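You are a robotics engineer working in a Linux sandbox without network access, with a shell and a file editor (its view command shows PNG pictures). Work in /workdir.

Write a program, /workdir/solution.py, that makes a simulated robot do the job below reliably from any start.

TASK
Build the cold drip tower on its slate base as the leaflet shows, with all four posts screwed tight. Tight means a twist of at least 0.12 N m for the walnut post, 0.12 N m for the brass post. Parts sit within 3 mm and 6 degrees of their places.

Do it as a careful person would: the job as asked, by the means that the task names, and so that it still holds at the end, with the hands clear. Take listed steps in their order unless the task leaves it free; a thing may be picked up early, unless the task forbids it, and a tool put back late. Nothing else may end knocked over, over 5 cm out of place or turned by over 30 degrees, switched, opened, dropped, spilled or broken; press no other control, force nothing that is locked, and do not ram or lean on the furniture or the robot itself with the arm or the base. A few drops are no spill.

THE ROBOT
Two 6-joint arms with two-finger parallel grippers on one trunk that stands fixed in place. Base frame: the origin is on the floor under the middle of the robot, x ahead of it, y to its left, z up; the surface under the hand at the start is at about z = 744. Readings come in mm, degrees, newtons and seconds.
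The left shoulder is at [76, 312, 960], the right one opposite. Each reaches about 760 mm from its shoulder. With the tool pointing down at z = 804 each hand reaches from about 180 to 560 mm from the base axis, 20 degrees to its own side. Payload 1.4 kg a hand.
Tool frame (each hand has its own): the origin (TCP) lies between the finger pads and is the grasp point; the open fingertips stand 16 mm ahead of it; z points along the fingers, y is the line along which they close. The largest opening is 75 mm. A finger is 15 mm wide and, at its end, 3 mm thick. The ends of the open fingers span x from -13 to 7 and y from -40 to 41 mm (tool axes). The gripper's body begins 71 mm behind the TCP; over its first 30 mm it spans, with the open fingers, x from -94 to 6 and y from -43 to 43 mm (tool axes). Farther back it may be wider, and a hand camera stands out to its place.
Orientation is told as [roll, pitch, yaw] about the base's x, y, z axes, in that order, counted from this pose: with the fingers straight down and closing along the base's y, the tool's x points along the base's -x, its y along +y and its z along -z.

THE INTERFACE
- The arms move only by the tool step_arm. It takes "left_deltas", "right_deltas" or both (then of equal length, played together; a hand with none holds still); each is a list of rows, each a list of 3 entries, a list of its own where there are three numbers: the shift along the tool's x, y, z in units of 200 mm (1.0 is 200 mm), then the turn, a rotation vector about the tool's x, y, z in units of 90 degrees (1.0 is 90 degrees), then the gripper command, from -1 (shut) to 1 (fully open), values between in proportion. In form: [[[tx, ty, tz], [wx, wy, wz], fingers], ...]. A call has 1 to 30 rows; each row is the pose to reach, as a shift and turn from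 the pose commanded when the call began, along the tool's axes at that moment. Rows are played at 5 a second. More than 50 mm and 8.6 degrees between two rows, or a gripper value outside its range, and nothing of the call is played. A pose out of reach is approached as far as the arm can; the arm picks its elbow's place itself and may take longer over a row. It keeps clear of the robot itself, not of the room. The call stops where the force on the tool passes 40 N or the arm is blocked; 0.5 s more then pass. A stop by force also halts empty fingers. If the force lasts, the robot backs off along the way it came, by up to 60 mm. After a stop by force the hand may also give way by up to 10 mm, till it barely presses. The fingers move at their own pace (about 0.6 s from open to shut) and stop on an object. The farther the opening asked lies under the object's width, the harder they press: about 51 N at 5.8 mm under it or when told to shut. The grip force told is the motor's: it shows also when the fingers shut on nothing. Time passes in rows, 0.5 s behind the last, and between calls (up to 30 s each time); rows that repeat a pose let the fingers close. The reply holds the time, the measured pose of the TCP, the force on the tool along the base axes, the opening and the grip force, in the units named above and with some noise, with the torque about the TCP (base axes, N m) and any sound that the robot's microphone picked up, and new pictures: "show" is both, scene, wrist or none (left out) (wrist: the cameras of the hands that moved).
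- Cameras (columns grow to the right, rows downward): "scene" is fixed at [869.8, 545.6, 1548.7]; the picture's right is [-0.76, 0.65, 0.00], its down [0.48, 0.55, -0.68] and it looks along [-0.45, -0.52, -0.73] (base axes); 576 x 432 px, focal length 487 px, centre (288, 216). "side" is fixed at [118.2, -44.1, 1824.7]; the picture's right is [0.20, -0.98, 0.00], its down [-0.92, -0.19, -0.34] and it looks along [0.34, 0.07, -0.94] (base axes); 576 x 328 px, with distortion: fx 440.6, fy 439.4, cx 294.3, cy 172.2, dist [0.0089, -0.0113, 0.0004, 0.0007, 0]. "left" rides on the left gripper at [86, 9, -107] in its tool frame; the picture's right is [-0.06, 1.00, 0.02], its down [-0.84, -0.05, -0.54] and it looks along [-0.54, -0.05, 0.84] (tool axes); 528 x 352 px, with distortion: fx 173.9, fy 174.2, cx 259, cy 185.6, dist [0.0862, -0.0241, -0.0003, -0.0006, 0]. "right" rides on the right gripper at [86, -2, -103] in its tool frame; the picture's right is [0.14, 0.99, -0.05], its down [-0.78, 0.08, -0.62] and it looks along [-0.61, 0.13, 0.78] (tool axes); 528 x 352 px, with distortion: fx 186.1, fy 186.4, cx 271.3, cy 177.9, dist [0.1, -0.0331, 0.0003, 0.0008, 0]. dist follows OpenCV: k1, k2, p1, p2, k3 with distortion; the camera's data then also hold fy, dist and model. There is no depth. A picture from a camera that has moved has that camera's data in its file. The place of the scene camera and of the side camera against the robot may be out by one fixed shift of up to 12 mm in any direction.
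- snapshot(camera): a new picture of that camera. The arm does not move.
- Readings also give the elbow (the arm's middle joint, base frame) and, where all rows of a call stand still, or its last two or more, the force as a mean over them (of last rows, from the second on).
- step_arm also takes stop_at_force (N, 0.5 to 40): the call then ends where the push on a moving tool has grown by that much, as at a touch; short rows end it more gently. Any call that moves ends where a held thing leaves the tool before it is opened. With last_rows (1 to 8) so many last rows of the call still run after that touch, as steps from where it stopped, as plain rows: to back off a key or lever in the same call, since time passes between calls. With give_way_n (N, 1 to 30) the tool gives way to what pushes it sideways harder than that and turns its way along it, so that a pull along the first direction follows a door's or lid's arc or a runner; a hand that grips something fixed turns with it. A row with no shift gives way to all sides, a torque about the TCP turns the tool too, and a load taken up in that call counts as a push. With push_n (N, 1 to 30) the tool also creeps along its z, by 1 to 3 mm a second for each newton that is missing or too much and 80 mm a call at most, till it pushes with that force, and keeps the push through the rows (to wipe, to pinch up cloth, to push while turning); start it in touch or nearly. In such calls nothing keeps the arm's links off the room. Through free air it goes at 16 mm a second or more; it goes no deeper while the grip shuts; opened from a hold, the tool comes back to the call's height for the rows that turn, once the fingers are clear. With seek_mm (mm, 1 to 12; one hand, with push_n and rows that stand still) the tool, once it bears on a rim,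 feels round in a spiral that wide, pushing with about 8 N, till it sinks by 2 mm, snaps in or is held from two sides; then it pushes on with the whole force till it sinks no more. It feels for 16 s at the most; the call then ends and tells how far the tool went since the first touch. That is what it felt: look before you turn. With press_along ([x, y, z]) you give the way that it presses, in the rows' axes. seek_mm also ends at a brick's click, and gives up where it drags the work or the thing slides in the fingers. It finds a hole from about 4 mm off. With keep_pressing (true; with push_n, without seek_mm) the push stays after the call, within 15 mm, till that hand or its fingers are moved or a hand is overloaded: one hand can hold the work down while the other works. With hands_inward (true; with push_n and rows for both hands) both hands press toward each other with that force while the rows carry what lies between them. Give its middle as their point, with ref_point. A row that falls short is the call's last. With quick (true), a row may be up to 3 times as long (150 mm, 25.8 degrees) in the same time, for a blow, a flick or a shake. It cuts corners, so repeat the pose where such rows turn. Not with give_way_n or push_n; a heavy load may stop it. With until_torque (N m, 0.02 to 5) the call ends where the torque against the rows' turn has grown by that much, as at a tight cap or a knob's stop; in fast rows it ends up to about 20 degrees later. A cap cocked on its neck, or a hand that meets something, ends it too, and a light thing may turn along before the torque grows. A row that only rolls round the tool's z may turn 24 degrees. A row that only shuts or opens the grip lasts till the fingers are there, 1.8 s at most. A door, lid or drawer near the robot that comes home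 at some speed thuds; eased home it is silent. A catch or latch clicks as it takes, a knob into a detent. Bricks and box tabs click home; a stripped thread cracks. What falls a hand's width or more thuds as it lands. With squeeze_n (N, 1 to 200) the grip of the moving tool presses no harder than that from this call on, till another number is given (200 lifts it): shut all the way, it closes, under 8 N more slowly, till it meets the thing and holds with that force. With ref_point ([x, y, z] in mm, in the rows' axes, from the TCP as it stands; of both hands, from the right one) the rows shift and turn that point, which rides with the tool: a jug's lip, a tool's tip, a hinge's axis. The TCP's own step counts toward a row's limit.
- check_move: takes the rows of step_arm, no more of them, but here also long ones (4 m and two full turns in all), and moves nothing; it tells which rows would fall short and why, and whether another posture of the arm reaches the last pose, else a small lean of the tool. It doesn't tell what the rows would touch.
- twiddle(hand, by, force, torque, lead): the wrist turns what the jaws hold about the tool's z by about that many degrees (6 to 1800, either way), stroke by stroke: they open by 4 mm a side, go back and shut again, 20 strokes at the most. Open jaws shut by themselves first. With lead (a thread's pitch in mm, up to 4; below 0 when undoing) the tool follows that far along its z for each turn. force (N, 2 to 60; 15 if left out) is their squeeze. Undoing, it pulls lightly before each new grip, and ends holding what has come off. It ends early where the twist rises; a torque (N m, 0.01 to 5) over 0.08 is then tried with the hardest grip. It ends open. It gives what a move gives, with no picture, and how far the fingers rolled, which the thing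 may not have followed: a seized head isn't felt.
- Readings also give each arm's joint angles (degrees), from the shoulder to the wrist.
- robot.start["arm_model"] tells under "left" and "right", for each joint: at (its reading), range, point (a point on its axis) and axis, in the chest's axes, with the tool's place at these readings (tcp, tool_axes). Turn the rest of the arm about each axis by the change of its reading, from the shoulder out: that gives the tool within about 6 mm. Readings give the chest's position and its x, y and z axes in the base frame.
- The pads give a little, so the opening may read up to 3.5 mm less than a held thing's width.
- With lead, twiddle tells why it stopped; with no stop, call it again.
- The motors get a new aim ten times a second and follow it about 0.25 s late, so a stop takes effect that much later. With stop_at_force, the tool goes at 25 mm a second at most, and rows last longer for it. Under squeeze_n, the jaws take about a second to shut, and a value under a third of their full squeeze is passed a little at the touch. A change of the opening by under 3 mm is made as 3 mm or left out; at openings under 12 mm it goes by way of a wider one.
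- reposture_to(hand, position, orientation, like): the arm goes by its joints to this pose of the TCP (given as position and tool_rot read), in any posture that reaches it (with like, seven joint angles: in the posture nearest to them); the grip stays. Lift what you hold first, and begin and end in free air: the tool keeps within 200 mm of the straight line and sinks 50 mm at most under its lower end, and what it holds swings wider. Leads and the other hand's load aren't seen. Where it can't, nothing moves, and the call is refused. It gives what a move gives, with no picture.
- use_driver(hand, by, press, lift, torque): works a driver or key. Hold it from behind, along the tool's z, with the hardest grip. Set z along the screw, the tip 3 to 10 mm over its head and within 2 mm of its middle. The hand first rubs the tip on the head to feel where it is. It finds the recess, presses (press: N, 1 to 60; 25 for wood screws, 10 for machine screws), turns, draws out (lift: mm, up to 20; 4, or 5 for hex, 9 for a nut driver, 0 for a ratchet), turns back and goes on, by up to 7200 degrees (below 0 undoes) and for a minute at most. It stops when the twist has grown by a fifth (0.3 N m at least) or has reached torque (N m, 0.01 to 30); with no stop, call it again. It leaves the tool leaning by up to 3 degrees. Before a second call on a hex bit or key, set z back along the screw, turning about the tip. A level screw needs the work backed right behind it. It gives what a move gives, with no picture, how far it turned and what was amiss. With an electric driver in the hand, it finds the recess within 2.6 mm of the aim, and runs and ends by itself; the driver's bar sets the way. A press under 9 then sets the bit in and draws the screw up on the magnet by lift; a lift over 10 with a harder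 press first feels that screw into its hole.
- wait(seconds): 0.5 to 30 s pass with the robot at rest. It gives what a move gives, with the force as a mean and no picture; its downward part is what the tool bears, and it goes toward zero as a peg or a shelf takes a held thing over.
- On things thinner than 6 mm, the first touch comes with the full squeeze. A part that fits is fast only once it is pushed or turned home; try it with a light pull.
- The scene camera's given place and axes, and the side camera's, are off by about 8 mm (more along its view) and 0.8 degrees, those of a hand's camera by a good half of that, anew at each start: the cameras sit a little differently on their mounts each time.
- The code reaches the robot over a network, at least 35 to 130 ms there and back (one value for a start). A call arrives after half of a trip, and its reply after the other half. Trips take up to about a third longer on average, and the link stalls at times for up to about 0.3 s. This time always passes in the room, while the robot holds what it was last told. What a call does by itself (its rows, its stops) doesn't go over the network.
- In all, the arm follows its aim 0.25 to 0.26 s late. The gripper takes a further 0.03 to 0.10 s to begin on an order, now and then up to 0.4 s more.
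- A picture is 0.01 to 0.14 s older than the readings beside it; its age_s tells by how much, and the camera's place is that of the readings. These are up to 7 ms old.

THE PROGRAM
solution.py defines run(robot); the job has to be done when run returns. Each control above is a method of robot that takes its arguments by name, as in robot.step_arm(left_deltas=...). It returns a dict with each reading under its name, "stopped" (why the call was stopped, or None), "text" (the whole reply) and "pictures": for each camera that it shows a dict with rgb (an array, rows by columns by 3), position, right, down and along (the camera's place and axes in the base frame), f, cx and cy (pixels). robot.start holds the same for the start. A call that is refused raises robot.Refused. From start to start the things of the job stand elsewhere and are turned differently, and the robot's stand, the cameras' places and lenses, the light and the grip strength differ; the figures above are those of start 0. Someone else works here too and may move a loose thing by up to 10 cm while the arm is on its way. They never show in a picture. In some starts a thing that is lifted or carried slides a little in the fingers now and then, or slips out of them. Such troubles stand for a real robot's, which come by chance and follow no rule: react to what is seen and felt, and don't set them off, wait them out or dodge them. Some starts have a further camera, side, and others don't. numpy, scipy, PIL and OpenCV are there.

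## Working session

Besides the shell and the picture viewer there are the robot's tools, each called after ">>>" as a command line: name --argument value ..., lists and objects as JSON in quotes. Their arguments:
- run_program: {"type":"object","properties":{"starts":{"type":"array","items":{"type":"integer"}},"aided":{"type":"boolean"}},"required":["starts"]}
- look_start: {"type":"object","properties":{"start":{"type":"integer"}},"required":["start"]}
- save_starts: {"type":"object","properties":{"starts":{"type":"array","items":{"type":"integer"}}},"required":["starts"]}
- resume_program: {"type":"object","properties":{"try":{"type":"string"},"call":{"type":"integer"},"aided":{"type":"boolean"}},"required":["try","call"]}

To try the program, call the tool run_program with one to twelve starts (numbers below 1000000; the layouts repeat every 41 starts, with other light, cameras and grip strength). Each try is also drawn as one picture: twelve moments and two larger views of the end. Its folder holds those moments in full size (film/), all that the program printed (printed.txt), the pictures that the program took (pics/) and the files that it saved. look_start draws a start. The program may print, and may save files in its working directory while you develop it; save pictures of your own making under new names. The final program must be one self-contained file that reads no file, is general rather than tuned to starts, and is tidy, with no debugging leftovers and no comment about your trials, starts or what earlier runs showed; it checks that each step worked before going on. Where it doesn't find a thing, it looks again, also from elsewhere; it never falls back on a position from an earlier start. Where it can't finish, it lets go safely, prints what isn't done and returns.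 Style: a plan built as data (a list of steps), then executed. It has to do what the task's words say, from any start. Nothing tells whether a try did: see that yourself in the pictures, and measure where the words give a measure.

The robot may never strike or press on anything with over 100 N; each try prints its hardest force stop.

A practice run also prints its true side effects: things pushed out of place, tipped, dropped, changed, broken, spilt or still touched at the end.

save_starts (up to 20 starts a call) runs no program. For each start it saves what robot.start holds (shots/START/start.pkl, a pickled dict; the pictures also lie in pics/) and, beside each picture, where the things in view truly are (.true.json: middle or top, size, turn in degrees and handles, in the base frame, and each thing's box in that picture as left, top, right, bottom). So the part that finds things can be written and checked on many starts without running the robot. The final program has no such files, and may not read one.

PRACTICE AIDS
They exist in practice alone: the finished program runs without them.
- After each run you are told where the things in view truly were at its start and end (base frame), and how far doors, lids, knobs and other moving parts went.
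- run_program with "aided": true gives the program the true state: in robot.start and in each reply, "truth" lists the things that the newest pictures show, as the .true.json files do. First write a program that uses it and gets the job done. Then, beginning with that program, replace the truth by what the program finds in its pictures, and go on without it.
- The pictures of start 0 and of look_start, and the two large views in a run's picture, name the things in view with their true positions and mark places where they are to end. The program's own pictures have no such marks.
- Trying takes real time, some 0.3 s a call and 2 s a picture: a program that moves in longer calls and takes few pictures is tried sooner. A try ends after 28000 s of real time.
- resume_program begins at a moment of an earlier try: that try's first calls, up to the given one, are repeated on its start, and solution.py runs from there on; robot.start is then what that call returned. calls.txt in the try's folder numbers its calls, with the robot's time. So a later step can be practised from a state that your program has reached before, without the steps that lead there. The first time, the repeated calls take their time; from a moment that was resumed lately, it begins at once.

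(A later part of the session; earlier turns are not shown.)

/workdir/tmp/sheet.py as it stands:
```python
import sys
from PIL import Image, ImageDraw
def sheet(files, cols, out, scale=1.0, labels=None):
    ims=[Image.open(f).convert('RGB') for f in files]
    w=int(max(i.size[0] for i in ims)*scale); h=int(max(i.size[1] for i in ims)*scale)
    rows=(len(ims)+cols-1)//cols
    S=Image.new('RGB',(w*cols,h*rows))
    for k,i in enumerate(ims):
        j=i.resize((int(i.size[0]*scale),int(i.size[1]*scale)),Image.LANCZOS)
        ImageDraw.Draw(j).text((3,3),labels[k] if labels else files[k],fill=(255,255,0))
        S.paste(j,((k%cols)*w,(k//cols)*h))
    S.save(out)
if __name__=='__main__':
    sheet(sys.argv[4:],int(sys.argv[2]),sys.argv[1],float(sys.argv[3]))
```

View /workdir/tmp/a.png

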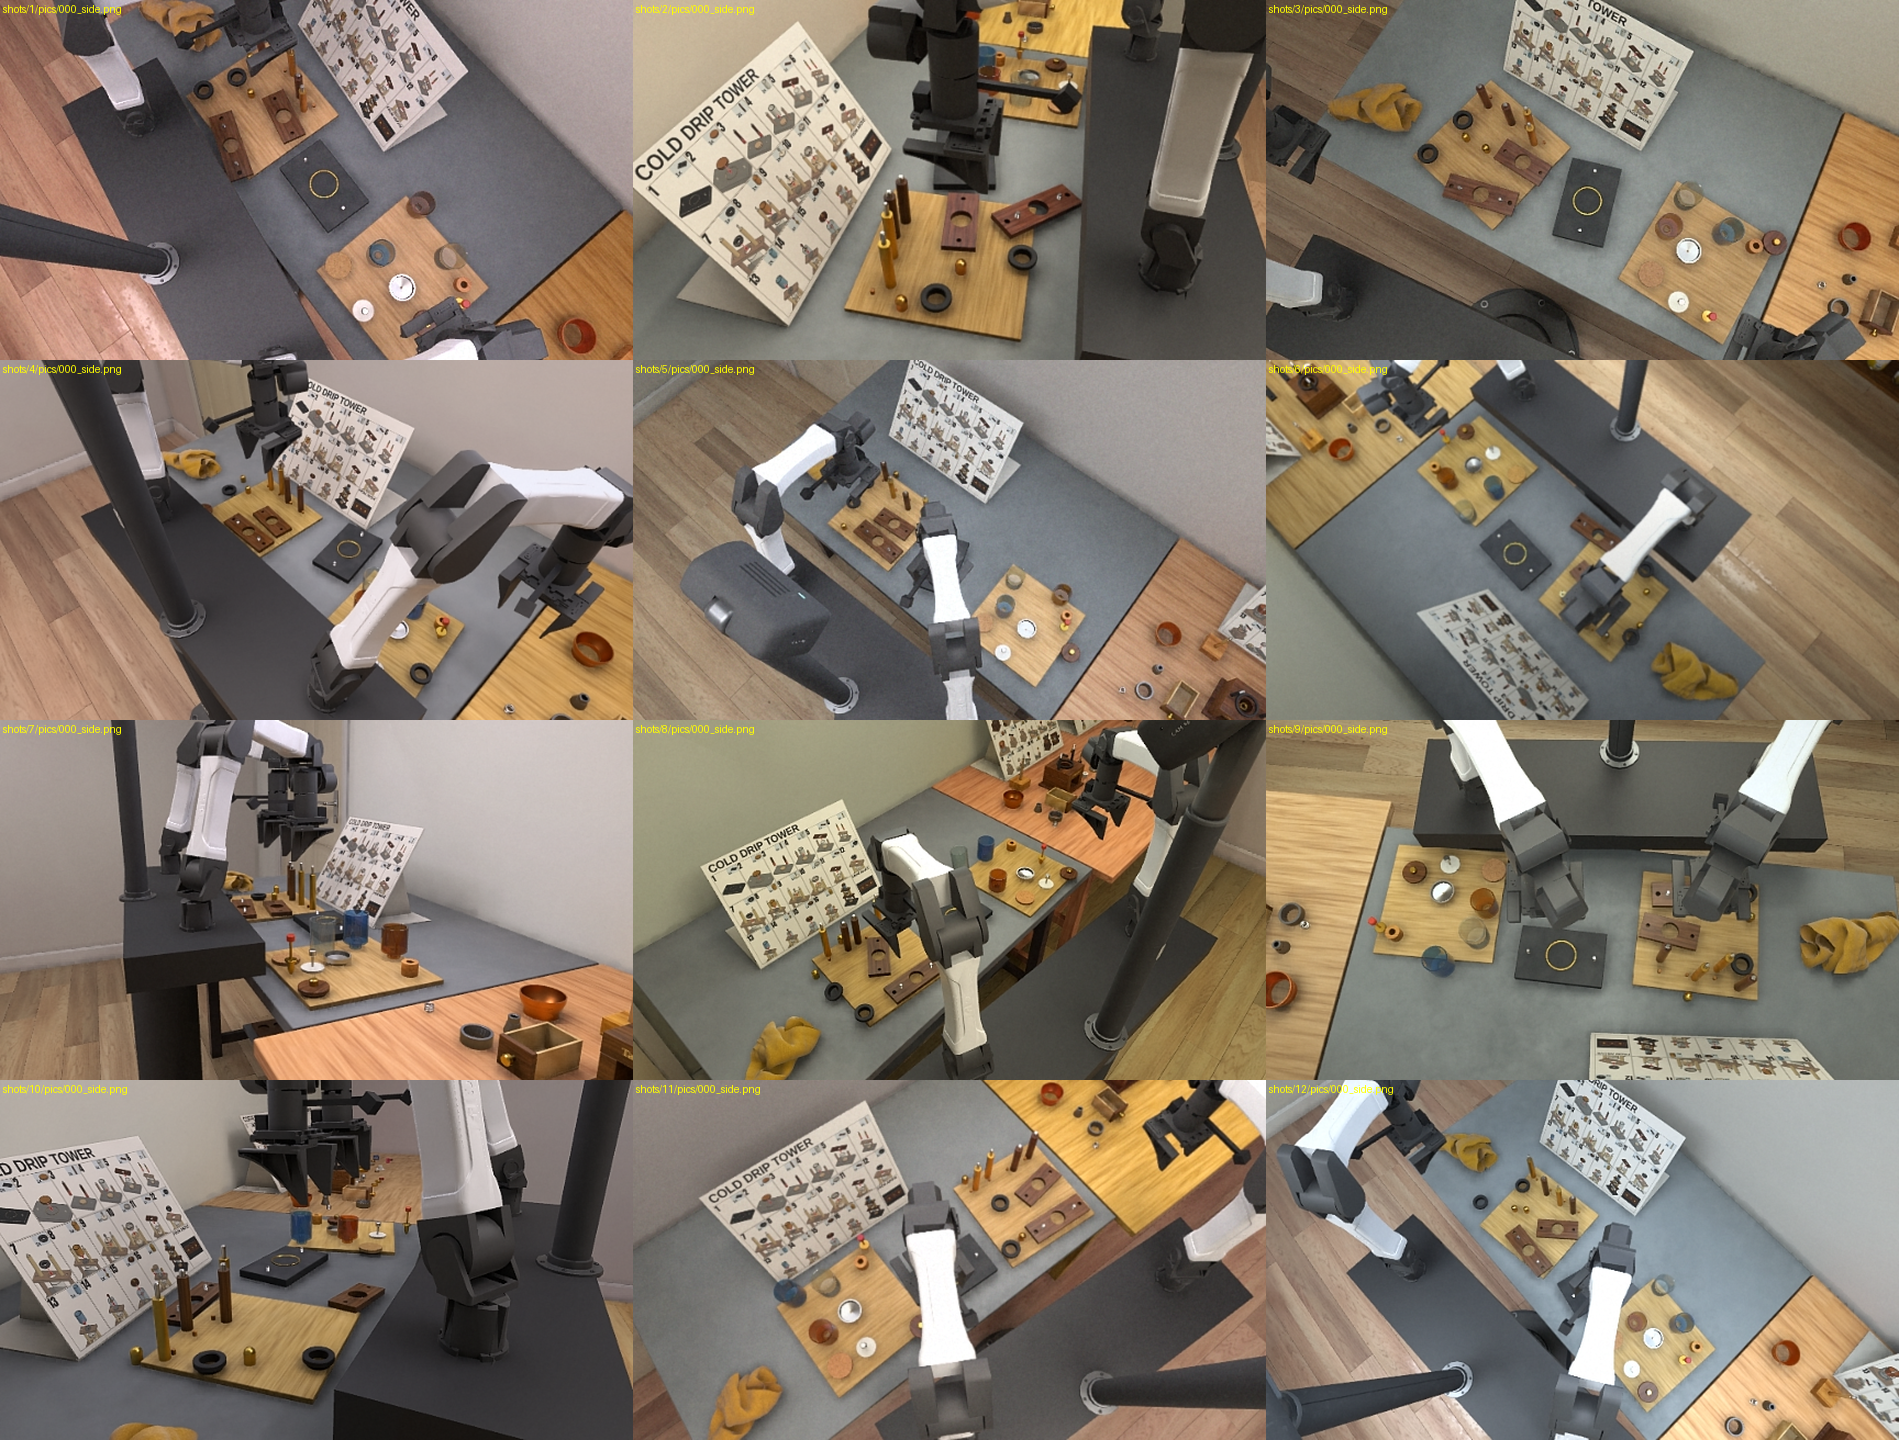

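View /workdir/tmp/b.png

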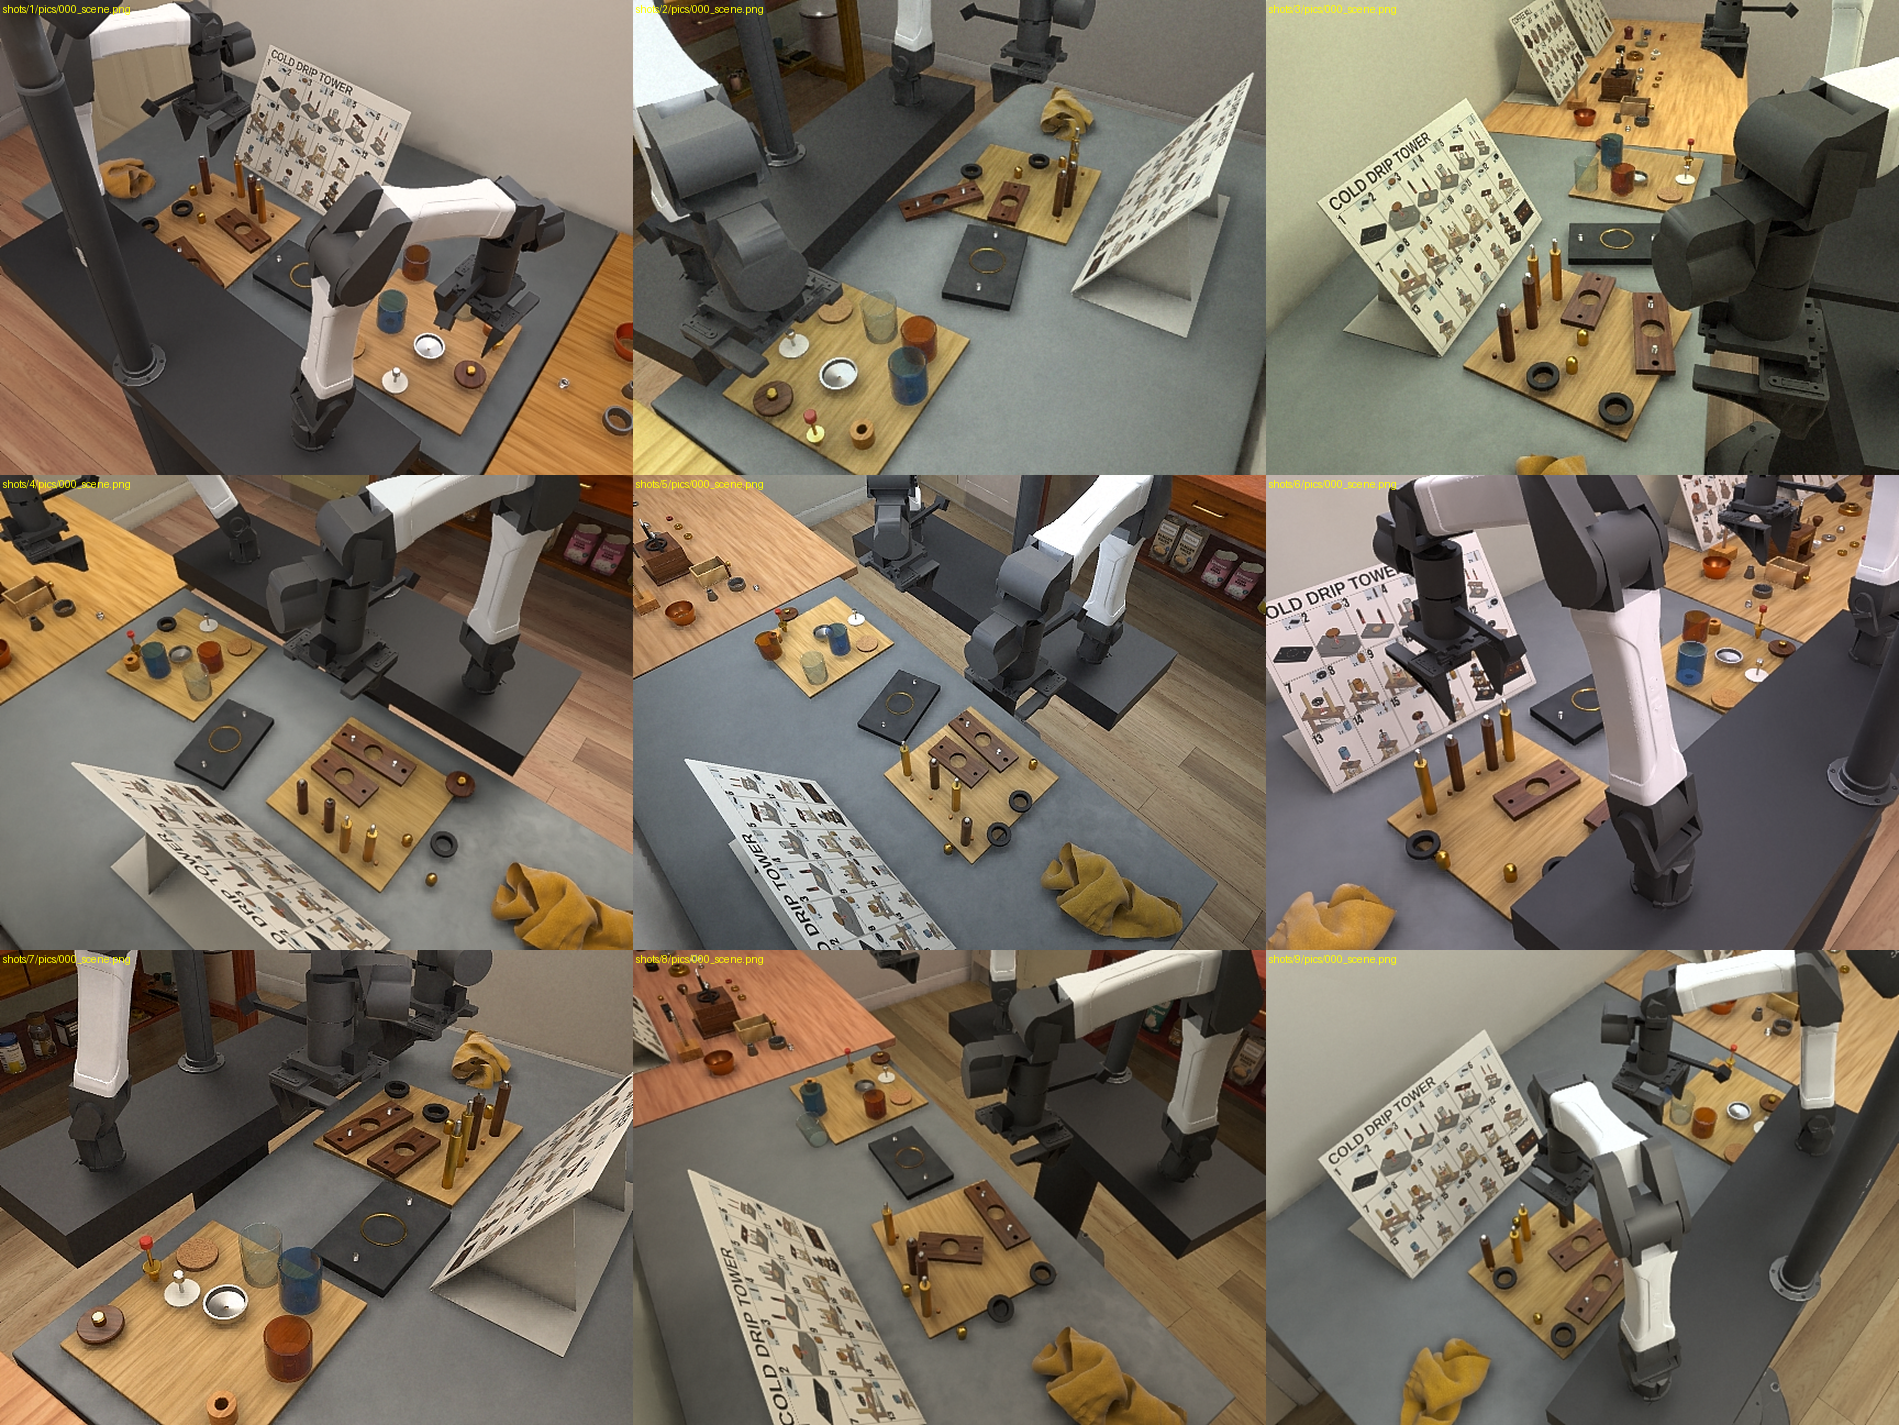

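```bash
cd /workdir && cat > tmp/truth.py <<'E'
import json,glob,pickle,numpy as np
def truth(s):
    out=[]
    for f in glob.glob(f'/workdir/shots/{s}/pics/*.true.json'):
        for t in json.load(open(f))['things']:
            if not any(o['name']==t['name'] and o.get('centre')==t.get('centre') and o.get('top')==t.get('top') for o in out): out.append(t)
    return out
E
python3 - <<'E'
import sys; sys.path.insert(0,'tmp')
from truth import *
from collections import defaultdict
D=defaultdict(list)
keys=set()
for s in range(41):
    for t in truth(s):
        D[t['name']].append((s,t)); keys|=set(t)
print(keys)
for n,l in D.items():
    try:
        c=np.array([t['centre'] for s,t in l]); sz=np.array([t['size'] for s,t in l])
        print(n,len(l),'x',c[:,0].min(),c[:,0].max(),'y',c[:,1].min(),c[:,1].max(),'size',sz.min(0),sz.max(0),'tilts',[(s,t['tilt']) for s,t in l if t['tilt']>0])
    except Exception as e: print(n,len(l),l[0])
E
```

```text
{'name', 'size', 'centre', 'tilt', 'yaw', 'foot_top_z', 'box'}
slate tower base 41 x 312.0 541.0 y -154.0 119.0 size [176. 111.  29.] [204. 129.  33.] tilts []
cork coaster 41 x 196.0 592.0 y -295.0 456.0 size [53. 53.  8.] [61. 61. 10.] tilts []
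glass server 41 x 305.0 633.0 y -349.0 420.0 size [52. 50. 65.] [60. 59. 75.] tilts [(8, 12)]
long deck 41 x 194.0 530.0 y -401.0 366.0 size [157.  54.  21.] [183.  62.  25.] tilts [(0, 4), (2, 6), (6, 7), (15, 5), (20, 5), (23, 3), (27, 4), (28, 14), (39, 6)]
short deck 41 x 232.0 517.0 y -409.0 322.0 size [118.  54.  11.] [137.  62.  13.] tilts [(10, 4), (28, 17)]
black seat ring 82 x 183.0 556.0 y -374.0 527.0 size [44. 44. 15.] [52. 52. 17.] tilts [(8, 22), (15, 25), (17, 18), (23, 3), (29, 21), (32, 20), (34, 21), (35, 21), (36, 21)]
brass finial 82 x 259.0 616.0 y -313.0 525.0 size [17. 17. 24.] [20. 20. 28.] tilts [(0, 88), (31, 88)]
amber grounds glass 41 x 287.0 565.0 y -424.0 463.0 size [50. 50. 61.] [58. 58. 71.] tilts []
white filter 41 x 182.0 471.0 y -405.0 381.0 size [42. 42. 38.] [48. 48. 44.] tilts []
drip spreader 41 x 251.0 544.0 y -412.0 371.0 size [52. 52. 14.] [60. 60. 16.] tilts []
blue water glass 41 x 305.0 647.0 y -397.0 469.0 size [50. 50. 74.] [58. 58. 86.] tilts []
drip nozzle 41 x 183.0 625.0 y -543.0 254.0 size [22. 22. 72.] [25. 25. 84.] tilts [(17, 95), (18, 1)]
walnut cover 41 x 199.0 579.0 y -517.0 366.0 size [51. 51. 24.] [59. 59. 28.] tilts [(5, 5), (17, 23), (18, 23), (33, 14)]
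walnut post 41 x 382.0 620.0 y -403.0 390.0 size [18. 18. 99.] [ 21.  21. 115.] tilts []
```

```bash
cd /workdir && cat > tmp/layout.py <<'E'
import sys; sys.path.insert(0,'tmp')
from truth import *
import cv2
cols={'slate tower base':(60,60,60),'cork coaster':(220,160,90),'glass server':(150,200,200),'long deck':(120,50,30),'short deck':(170,80,50),'black seat ring':(0,0,0),'brass finial':(220,180,0),'amber grounds glass':(230,100,0),'white filter':(200,200,255),'drip spreader':(140,140,140),'blue water glass':(0,60,220),'drip nozzle':(255,0,0),'walnut cover':(100,30,100),'walnut post':(0,150,0)}
def draw(s):
    k=0.3
    im=np.full((int(620*k),int(1240*k),3),255,np.uint8)
    P=lambda x,y:(int((620-y)*k),int((720-x)*k))
    for t in truth(s):
        c=t['centre'];a=np.radians(t['yaw']);L,W,H=t['size']
        if 'deck' in t['name'] or 'base' in t['name']:
            u=np.array([np.cos(a),np.sin(a)]);v=np.array([-u[1],u[0]])
            pts=np.array([P(*(np.array(c[:2])+i*u*L/2+j*v*W/2)) for i,j in[(1,1),(1,-1),(-1,-1),(-1,1)]])
            cv2.fillPoly(im,[pts],cols[t['name']])
        else: cv2.circle(im,P(c[0],c[1]),int(L/2*k+.5),cols[t['name']],-1)
        if t['tilt']>0: cv2.putText(im,str(t['tilt']),P(c[0]-30,c[1]-20),0,0.4,(255,0,255))
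    d=pickle.load(open(f'shots/{s}/start.pkl','rb'))
    for h in('left','right'):
        cv2.drawMarker(im,P(*d[h+'_position'][:2]),(255,0,0),0,8)
    cv2.putText(im,str(s),(2,12),0,0.5,(0,0,0))
    cv2.rectangle(im,(0,0),im.shape[1::-1],(0,0,0))
    return im
ims=[draw(s) for s in list(range(41))+[41,42,82,123]]
S=np.vstack([np.hstack(ims[i:i+5]) for i in range(0,45,5)])
cv2.imwrite('tmp/a.png',S[:,:,::-1])
for s in [0,41,82,123,1,42,83]:
    d=pickle.load(open(f'shots/{s}/start.pkl','rb'))
    print(s,d['chest position'],d['chest axes'][0],[ (t['centre'],t['size'],t['yaw'],t['foot_top_z']) for t in truth(s) if 'base' in t['name']], d['pictures']['scene']['position'],d['left_position'])
E
python3 tmp/layout.py
```

```text
0 [0.0, 0.0, 960.0] [1.0, -0.0004, 0.0] [([502.0, -83.0, 760.0], [201.0, 127.0, 33.0], -179.0, [744.0, 777.0])] [ 869.8  545.6 1548.7] [253.1, 474.8, 962.6]
41 [-0.1, 0.2, 959.8] [1.0, 0.0, 0.0] [([502.0, -83.0, 760.0], [201.0, 127.0, 33.0], -179.0, [744.0, 777.0])] [ 807.7 -572.7 1580. ] [346.5, 185.1, 965.5]
82 [-0.1, -0.1, 960.0] [1.0, -0.0004, 0.0] [([502.0, -83.0, 760.0], [201.0, 127.0, 33.0], -179.0, [744.0, 777.0])] [ 738.9 -745.  1444.6] [254.4, 475.4, 984.4]
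123 [0.0, 0.2, 959.8] [1.0, -0.0004, 0.0] [([502.0, -83.0, 760.0], [201.0, 127.0, 33.0], -179.0, [744.0, 777.0])] [ 807.2 -633.8 1528.7] [341.4, 195.0, 965.3]
1 [0.1, -0.1, 960.0] [1.0, 0.0001, 0.0] [([348.0, -16.0, 760.0], [196.0, 124.0, 32.0], 95.0, [744.0, 776.0])] [-303.5 -647.4 1794.8] [314.9, 239.1, 1001.8]
42 [0.2, 0.1, 960.1] [1.0, 0.0001, 0.0] [([348.0, -16.0, 760.0], [196.0, 124.0, 32.0], 95.0, [744.0, 776.0])] [ 875.1 -893.8 1619.7] [331.0, 212.8, 964.8]
83 [0.1, 0.0, 960.1] [1.0, 0.0001, 0.0] [([348.0, -16.0, 760.0], [196.0, 124.0, 32.0], 95.0, [744.0, 776.0])] [ 729.2 -910.1 1695.7] [289.5, 270.8, 988.9]
```

View /workdir/tmp/a.png

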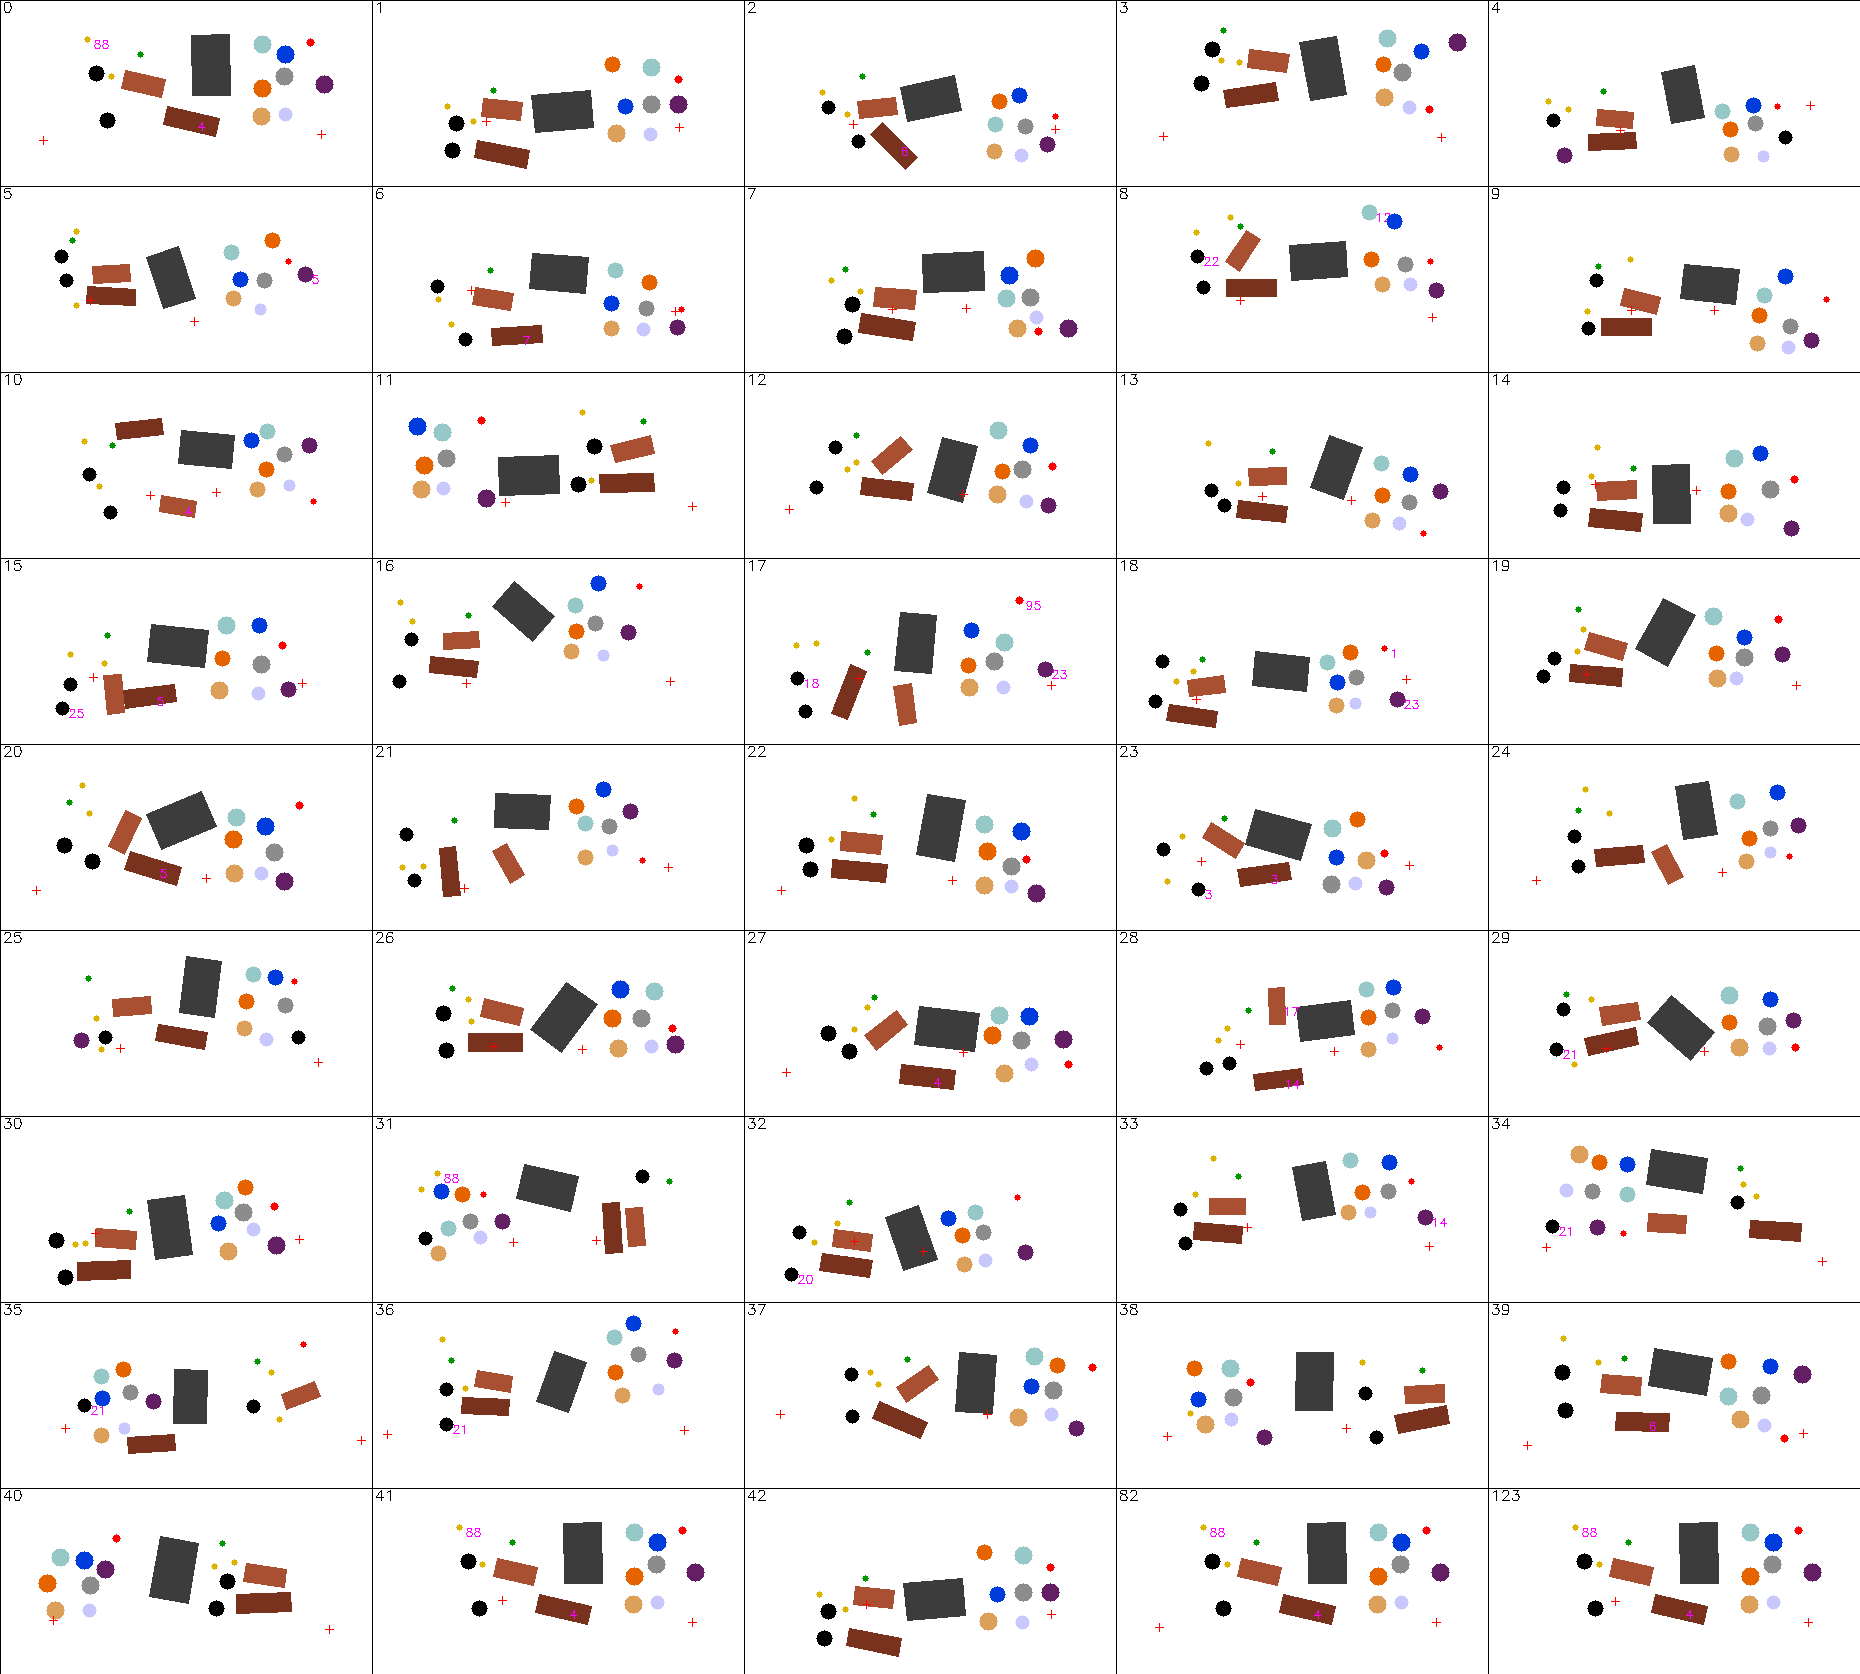

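```bash
cd /workdir && python3 - <<'E'
import pickle,numpy as np
from scipy.spatial.transform import Rotation as Ro
np.set_printoptions(precision=2,suppress=True,linewidth=200)
for s in [0,1,2]:
    d=pickle.load(open(f'shots/{s}/start.pkl','rb'))
    for h in ['left','right']:
        m=d['arm_model'][h]
        P=np.array(m['point']);A=np.array(m['axis']);at=np.array(m['at']);tcp=np.array(m['tcp']);R=np.array(m['tool_axes']).T
        q0=np.array([0,0,0,90,0,90,0])
        for j in [0,1,3,4,5,6]:
            r=Ro.from_rotvec(A[j]/np.linalg.norm(A[j])*np.radians(q0[j]-at[j])).as_matrix()
            p=P[j].copy()
            for k in range(j+1,7): P[k]=r@(P[k]-p)+p; A[k]=r@A[k]
            tcp=r@(tcp-p)+p;R=r@R
        if s==0: print(h);print(np.hstack([P,A]));print(tcp);print(R)
print()
for s in list(range(41))+[41,82,123]:
    d=pickle.load(open(f'shots/{s}/start.pkl','rb'))
    o=[]
    for h in ['left','right']:
        p=d['pictures'][h]
        R=Ro.from_euler('xyz',d[h+'_tool_rot'],degrees=True).as_matrix()@np.diag([-1,1,-1])
        o.append(f"{R.T@(p['position']-d[h+'_position'])} {R.T@p['along']} f{p['f']} {p['rgb'].shape[:2]} k{p['dist'][:2]}")
    if s<16 or s>40: print(s,*o, d['pictures']['scene']['f'],d['pictures']['scene']['rgb'].shape[:2])
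E
```

```text
left
[[ 60.   300.   -40.9    0.     0.    -1.  ]
 [ 80.04 299.98   0.    -0.     1.     0.  ]
 [ 80.04 299.98   0.     0.     0.     0.  ]
 [ 79.96 299.97 263.96  -0.     1.    -0.  ]
 [324.94 300.01 324.    -0.     1.    -0.  ]
 [398.9  300.03 363.6   -0.     0.     1.  ]
 [434.24 300.04 324.03  -1.     0.    -0.  ]]
[565.2  300.05 280.03]
[[ 0.  0.  1.]
 [-0.  1. -0.]
 [-1. -0.  0.]]
right
[[  60.   -300.    -40.9     0.      0.      1.  ]
 [  79.98 -299.96    0.      0.      1.      0.  ]
 [  79.98 -299.96    0.      0.      0.      0.  ]
 [  80.01 -300.01  263.98    0.      1.      0.  ]
 [ 324.95 -299.97  323.98    0.      1.      0.  ]
 [ 398.97 -299.98  363.53    0.     -0.     -1.  ]
 [ 434.26 -300.08  324.02    1.     -0.      0.  ]]
[ 565.26 -300.06  280.08]
[[ 0.  0.  1.]
 [-0.  1. -0.]
 [-1. -0.  0.]]

0 [  85.57   10.67 -106.69] [-0.54 -0.05  0.84] f173.9 (352, 528) k[ 0.09 -0.02] [  86.57   -2.22 -102.48] [-0.61  0.13  0.78] f186.1 (352, 528) k[ 0.1  -0.03] 486.7 (432, 576)
1 [  85.91   15.34 -107.28] [-0.63 -0.01  0.78] f167.7 (352, 528) k[ 0.1  -0.03] [  87.54  -12.67 -106.8 ] [-0.57  0.11  0.81] f158.4 (352, 528) k[ 0.1  -0.02] 593.5 (432, 576)
2 [  84.31    7.26 -102.26] [-0.61 -0.1   0.78] f150.1 (352, 528) k[ 0.1  -0.02] [  81.17  -10.97 -106.04] [-0.56  0.04  0.83] f207.5 (352, 528) k[ 0.1  -0.04] 509.9 (432, 576)
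3 [  85.22    3.27 -103.2 ] [-0.54 -0.1   0.84] f210.7 (352, 528) k[ 0.09 -0.04] [  84.19   -3.81 -106.  ] [-0.6   0.09  0.8 ] f158.4 (352, 528) k[ 0.1  -0.02] 480.6 (432, 576)
4 [  83.7     4.91 -105.91] [-0.57 -0.03  0.82] f117.9 (352, 528) k[ 0.1  -0.01] [  76.91  -10.   -102.74] [-0.57  0.07  0.82] f135.5 (352, 528) k[ 0.06 -0.  ] 461.6 (432, 576)
5 [  78.52   12.85 -105.25] [-0.66 -0.    0.75] f168.9 (352, 528) k[ 0.1  -0.03] [  80.53   -9.21 -106.41] [-0.62  0.12  0.77] f142.3 (352, 528) k[ 0.07 -0.01] 411.8 (432, 576)
6 [  82.15    7.08 -106.66] [-0.64 -0.01  0.77] f167.9 (352, 528) k[ 0.09 -0.03] [  80.98  -10.51 -101.68] [-0.64  0.11  0.76] f157.3 (352, 528) k[ 0.1  -0.02] 548.5 (432, 576)
7 [  83.15   10.55 -103.36] [-0.57  0.01  0.82] f184.2 (352, 528) k[ 0.1  -0.03] [  86.51  -11.19 -105.65] [-0.66  0.09  0.74] f145.7 (352, 528) k[ 0.09 -0.02] 552.5 (432, 576)
8 [  78.41   14.7  -101.3 ] [-0.59 -0.02  0.81] f123.5 (352, 528) k[ 0.07 -0.01] [  81.24   -8.19 -103.95] [-0.61  0.13  0.78] f158.6 (352, 528) k[ 0.1  -0.02] 419.6 (432, 576)
9 [  78.99   14.34 -104.86] [-0.57 -0.06  0.82] f127.4 (352, 528) k[ 0.09 -0.01] [  82.97   -2.22 -103.1 ] [-0.54  0.06  0.84] f191.9 (352, 528) k[ 0.07 -0.03] 593.5 (432, 576)
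10 [  85.89    4.13 -102.5 ] [-0.58 -0.01  0.81] f190.6 (352, 528) k[ 0.07 -0.03] [  87.81   -7.69 -107.4 ] [-0.62  0.12  0.78] f187.9 (352, 528) k[ 0.08 -0.03] 509.5 (432, 576)
11 [  81.97    5.65 -105.07] [-0.57 -0.12  0.81] f172.7 (352, 528) k[ 0.08 -0.02] [  85.06  -10.56 -102.72] [-0.65  0.06  0.76] f155.4 (352, 528) k[ 0.1  -0.02] 593.5 (432, 576)
12 [  81.82   10.94 -104.62] [-0.54 -0.07  0.84] f140.0 (352, 528) k[ 0.1  -0.01] [  77.62   -5.45 -102.89] [-0.58  0.04  0.82] f167.3 (352, 528) k[ 0.1  -0.03] 446.9 (432, 576)
13 [  84.92    6.44 -104.07] [-0.62 -0.13  0.77] f184.0 (352, 528) k[ 0.1  -0.03] [  85.45   -8.11 -102.79] [-0.55 -0.01  0.84] f167.8 (352, 528) k[ 0.1  -0.03] 593.5 (432, 576)
14 [  80.5     5.94 -102.72] [-0.64 -0.04  0.77] f191.6 (352, 528) k[ 0.06 -0.02] [  80.11   -1.88 -105.59] [-0.67  0.07  0.74] f189.1 (352, 528) k[ 0.08 -0.03] 593.5 (432, 576)
15 [  86.18    3.63 -106.87] [-0.58 -0.08  0.81] f197.3 (352, 528) k[ 0.09 -0.03] [  77.01  -10.69 -102.25] [-0.59  0.05  0.8 ] f191.3 (352, 528) k[ 0.1  -0.04] 525.4 (432, 576)
41 [  81.24    4.06 -104.96] [-0.66 -0.1   0.74] f130.2 (352, 528) k[ 0.07 -0.01] [  83.06   -6.12 -107.13] [-0.64  0.1   0.76] f179.7 (352, 528) k[ 0.1  -0.03] 444.6 (432, 576)
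82 [  86.16    8.23 -107.03] [-0.6  -0.09  0.79] f205.8 (352, 528) k[ 0.1  -0.04] [  81.01   -9.05 -106.88] [-0.58  0.11  0.81] f201.1 (352, 528) k[ 0.09 -0.04] 456.5 (432, 576)
123 [  85.61    4.16 -104.12] [-0.57  0.01  0.82] f156.9 (352, 528) k[0.07 0.  ] [  82.02  -13.84 -104.84] [-0.62  0.07  0.78] f160.7 (352, 528) k[ 0.06 -0.01] 452.6 (432, 576)
```

```bash
cd /workdir && python3 tmp/sheet.py tmp/a.png 3 1.2 $(for s in 1 2 3 7 9 10; do echo shots/$s/pics/000_left.png shots/$s/pics/000_right.png; done)
```

```text
(no output)
```

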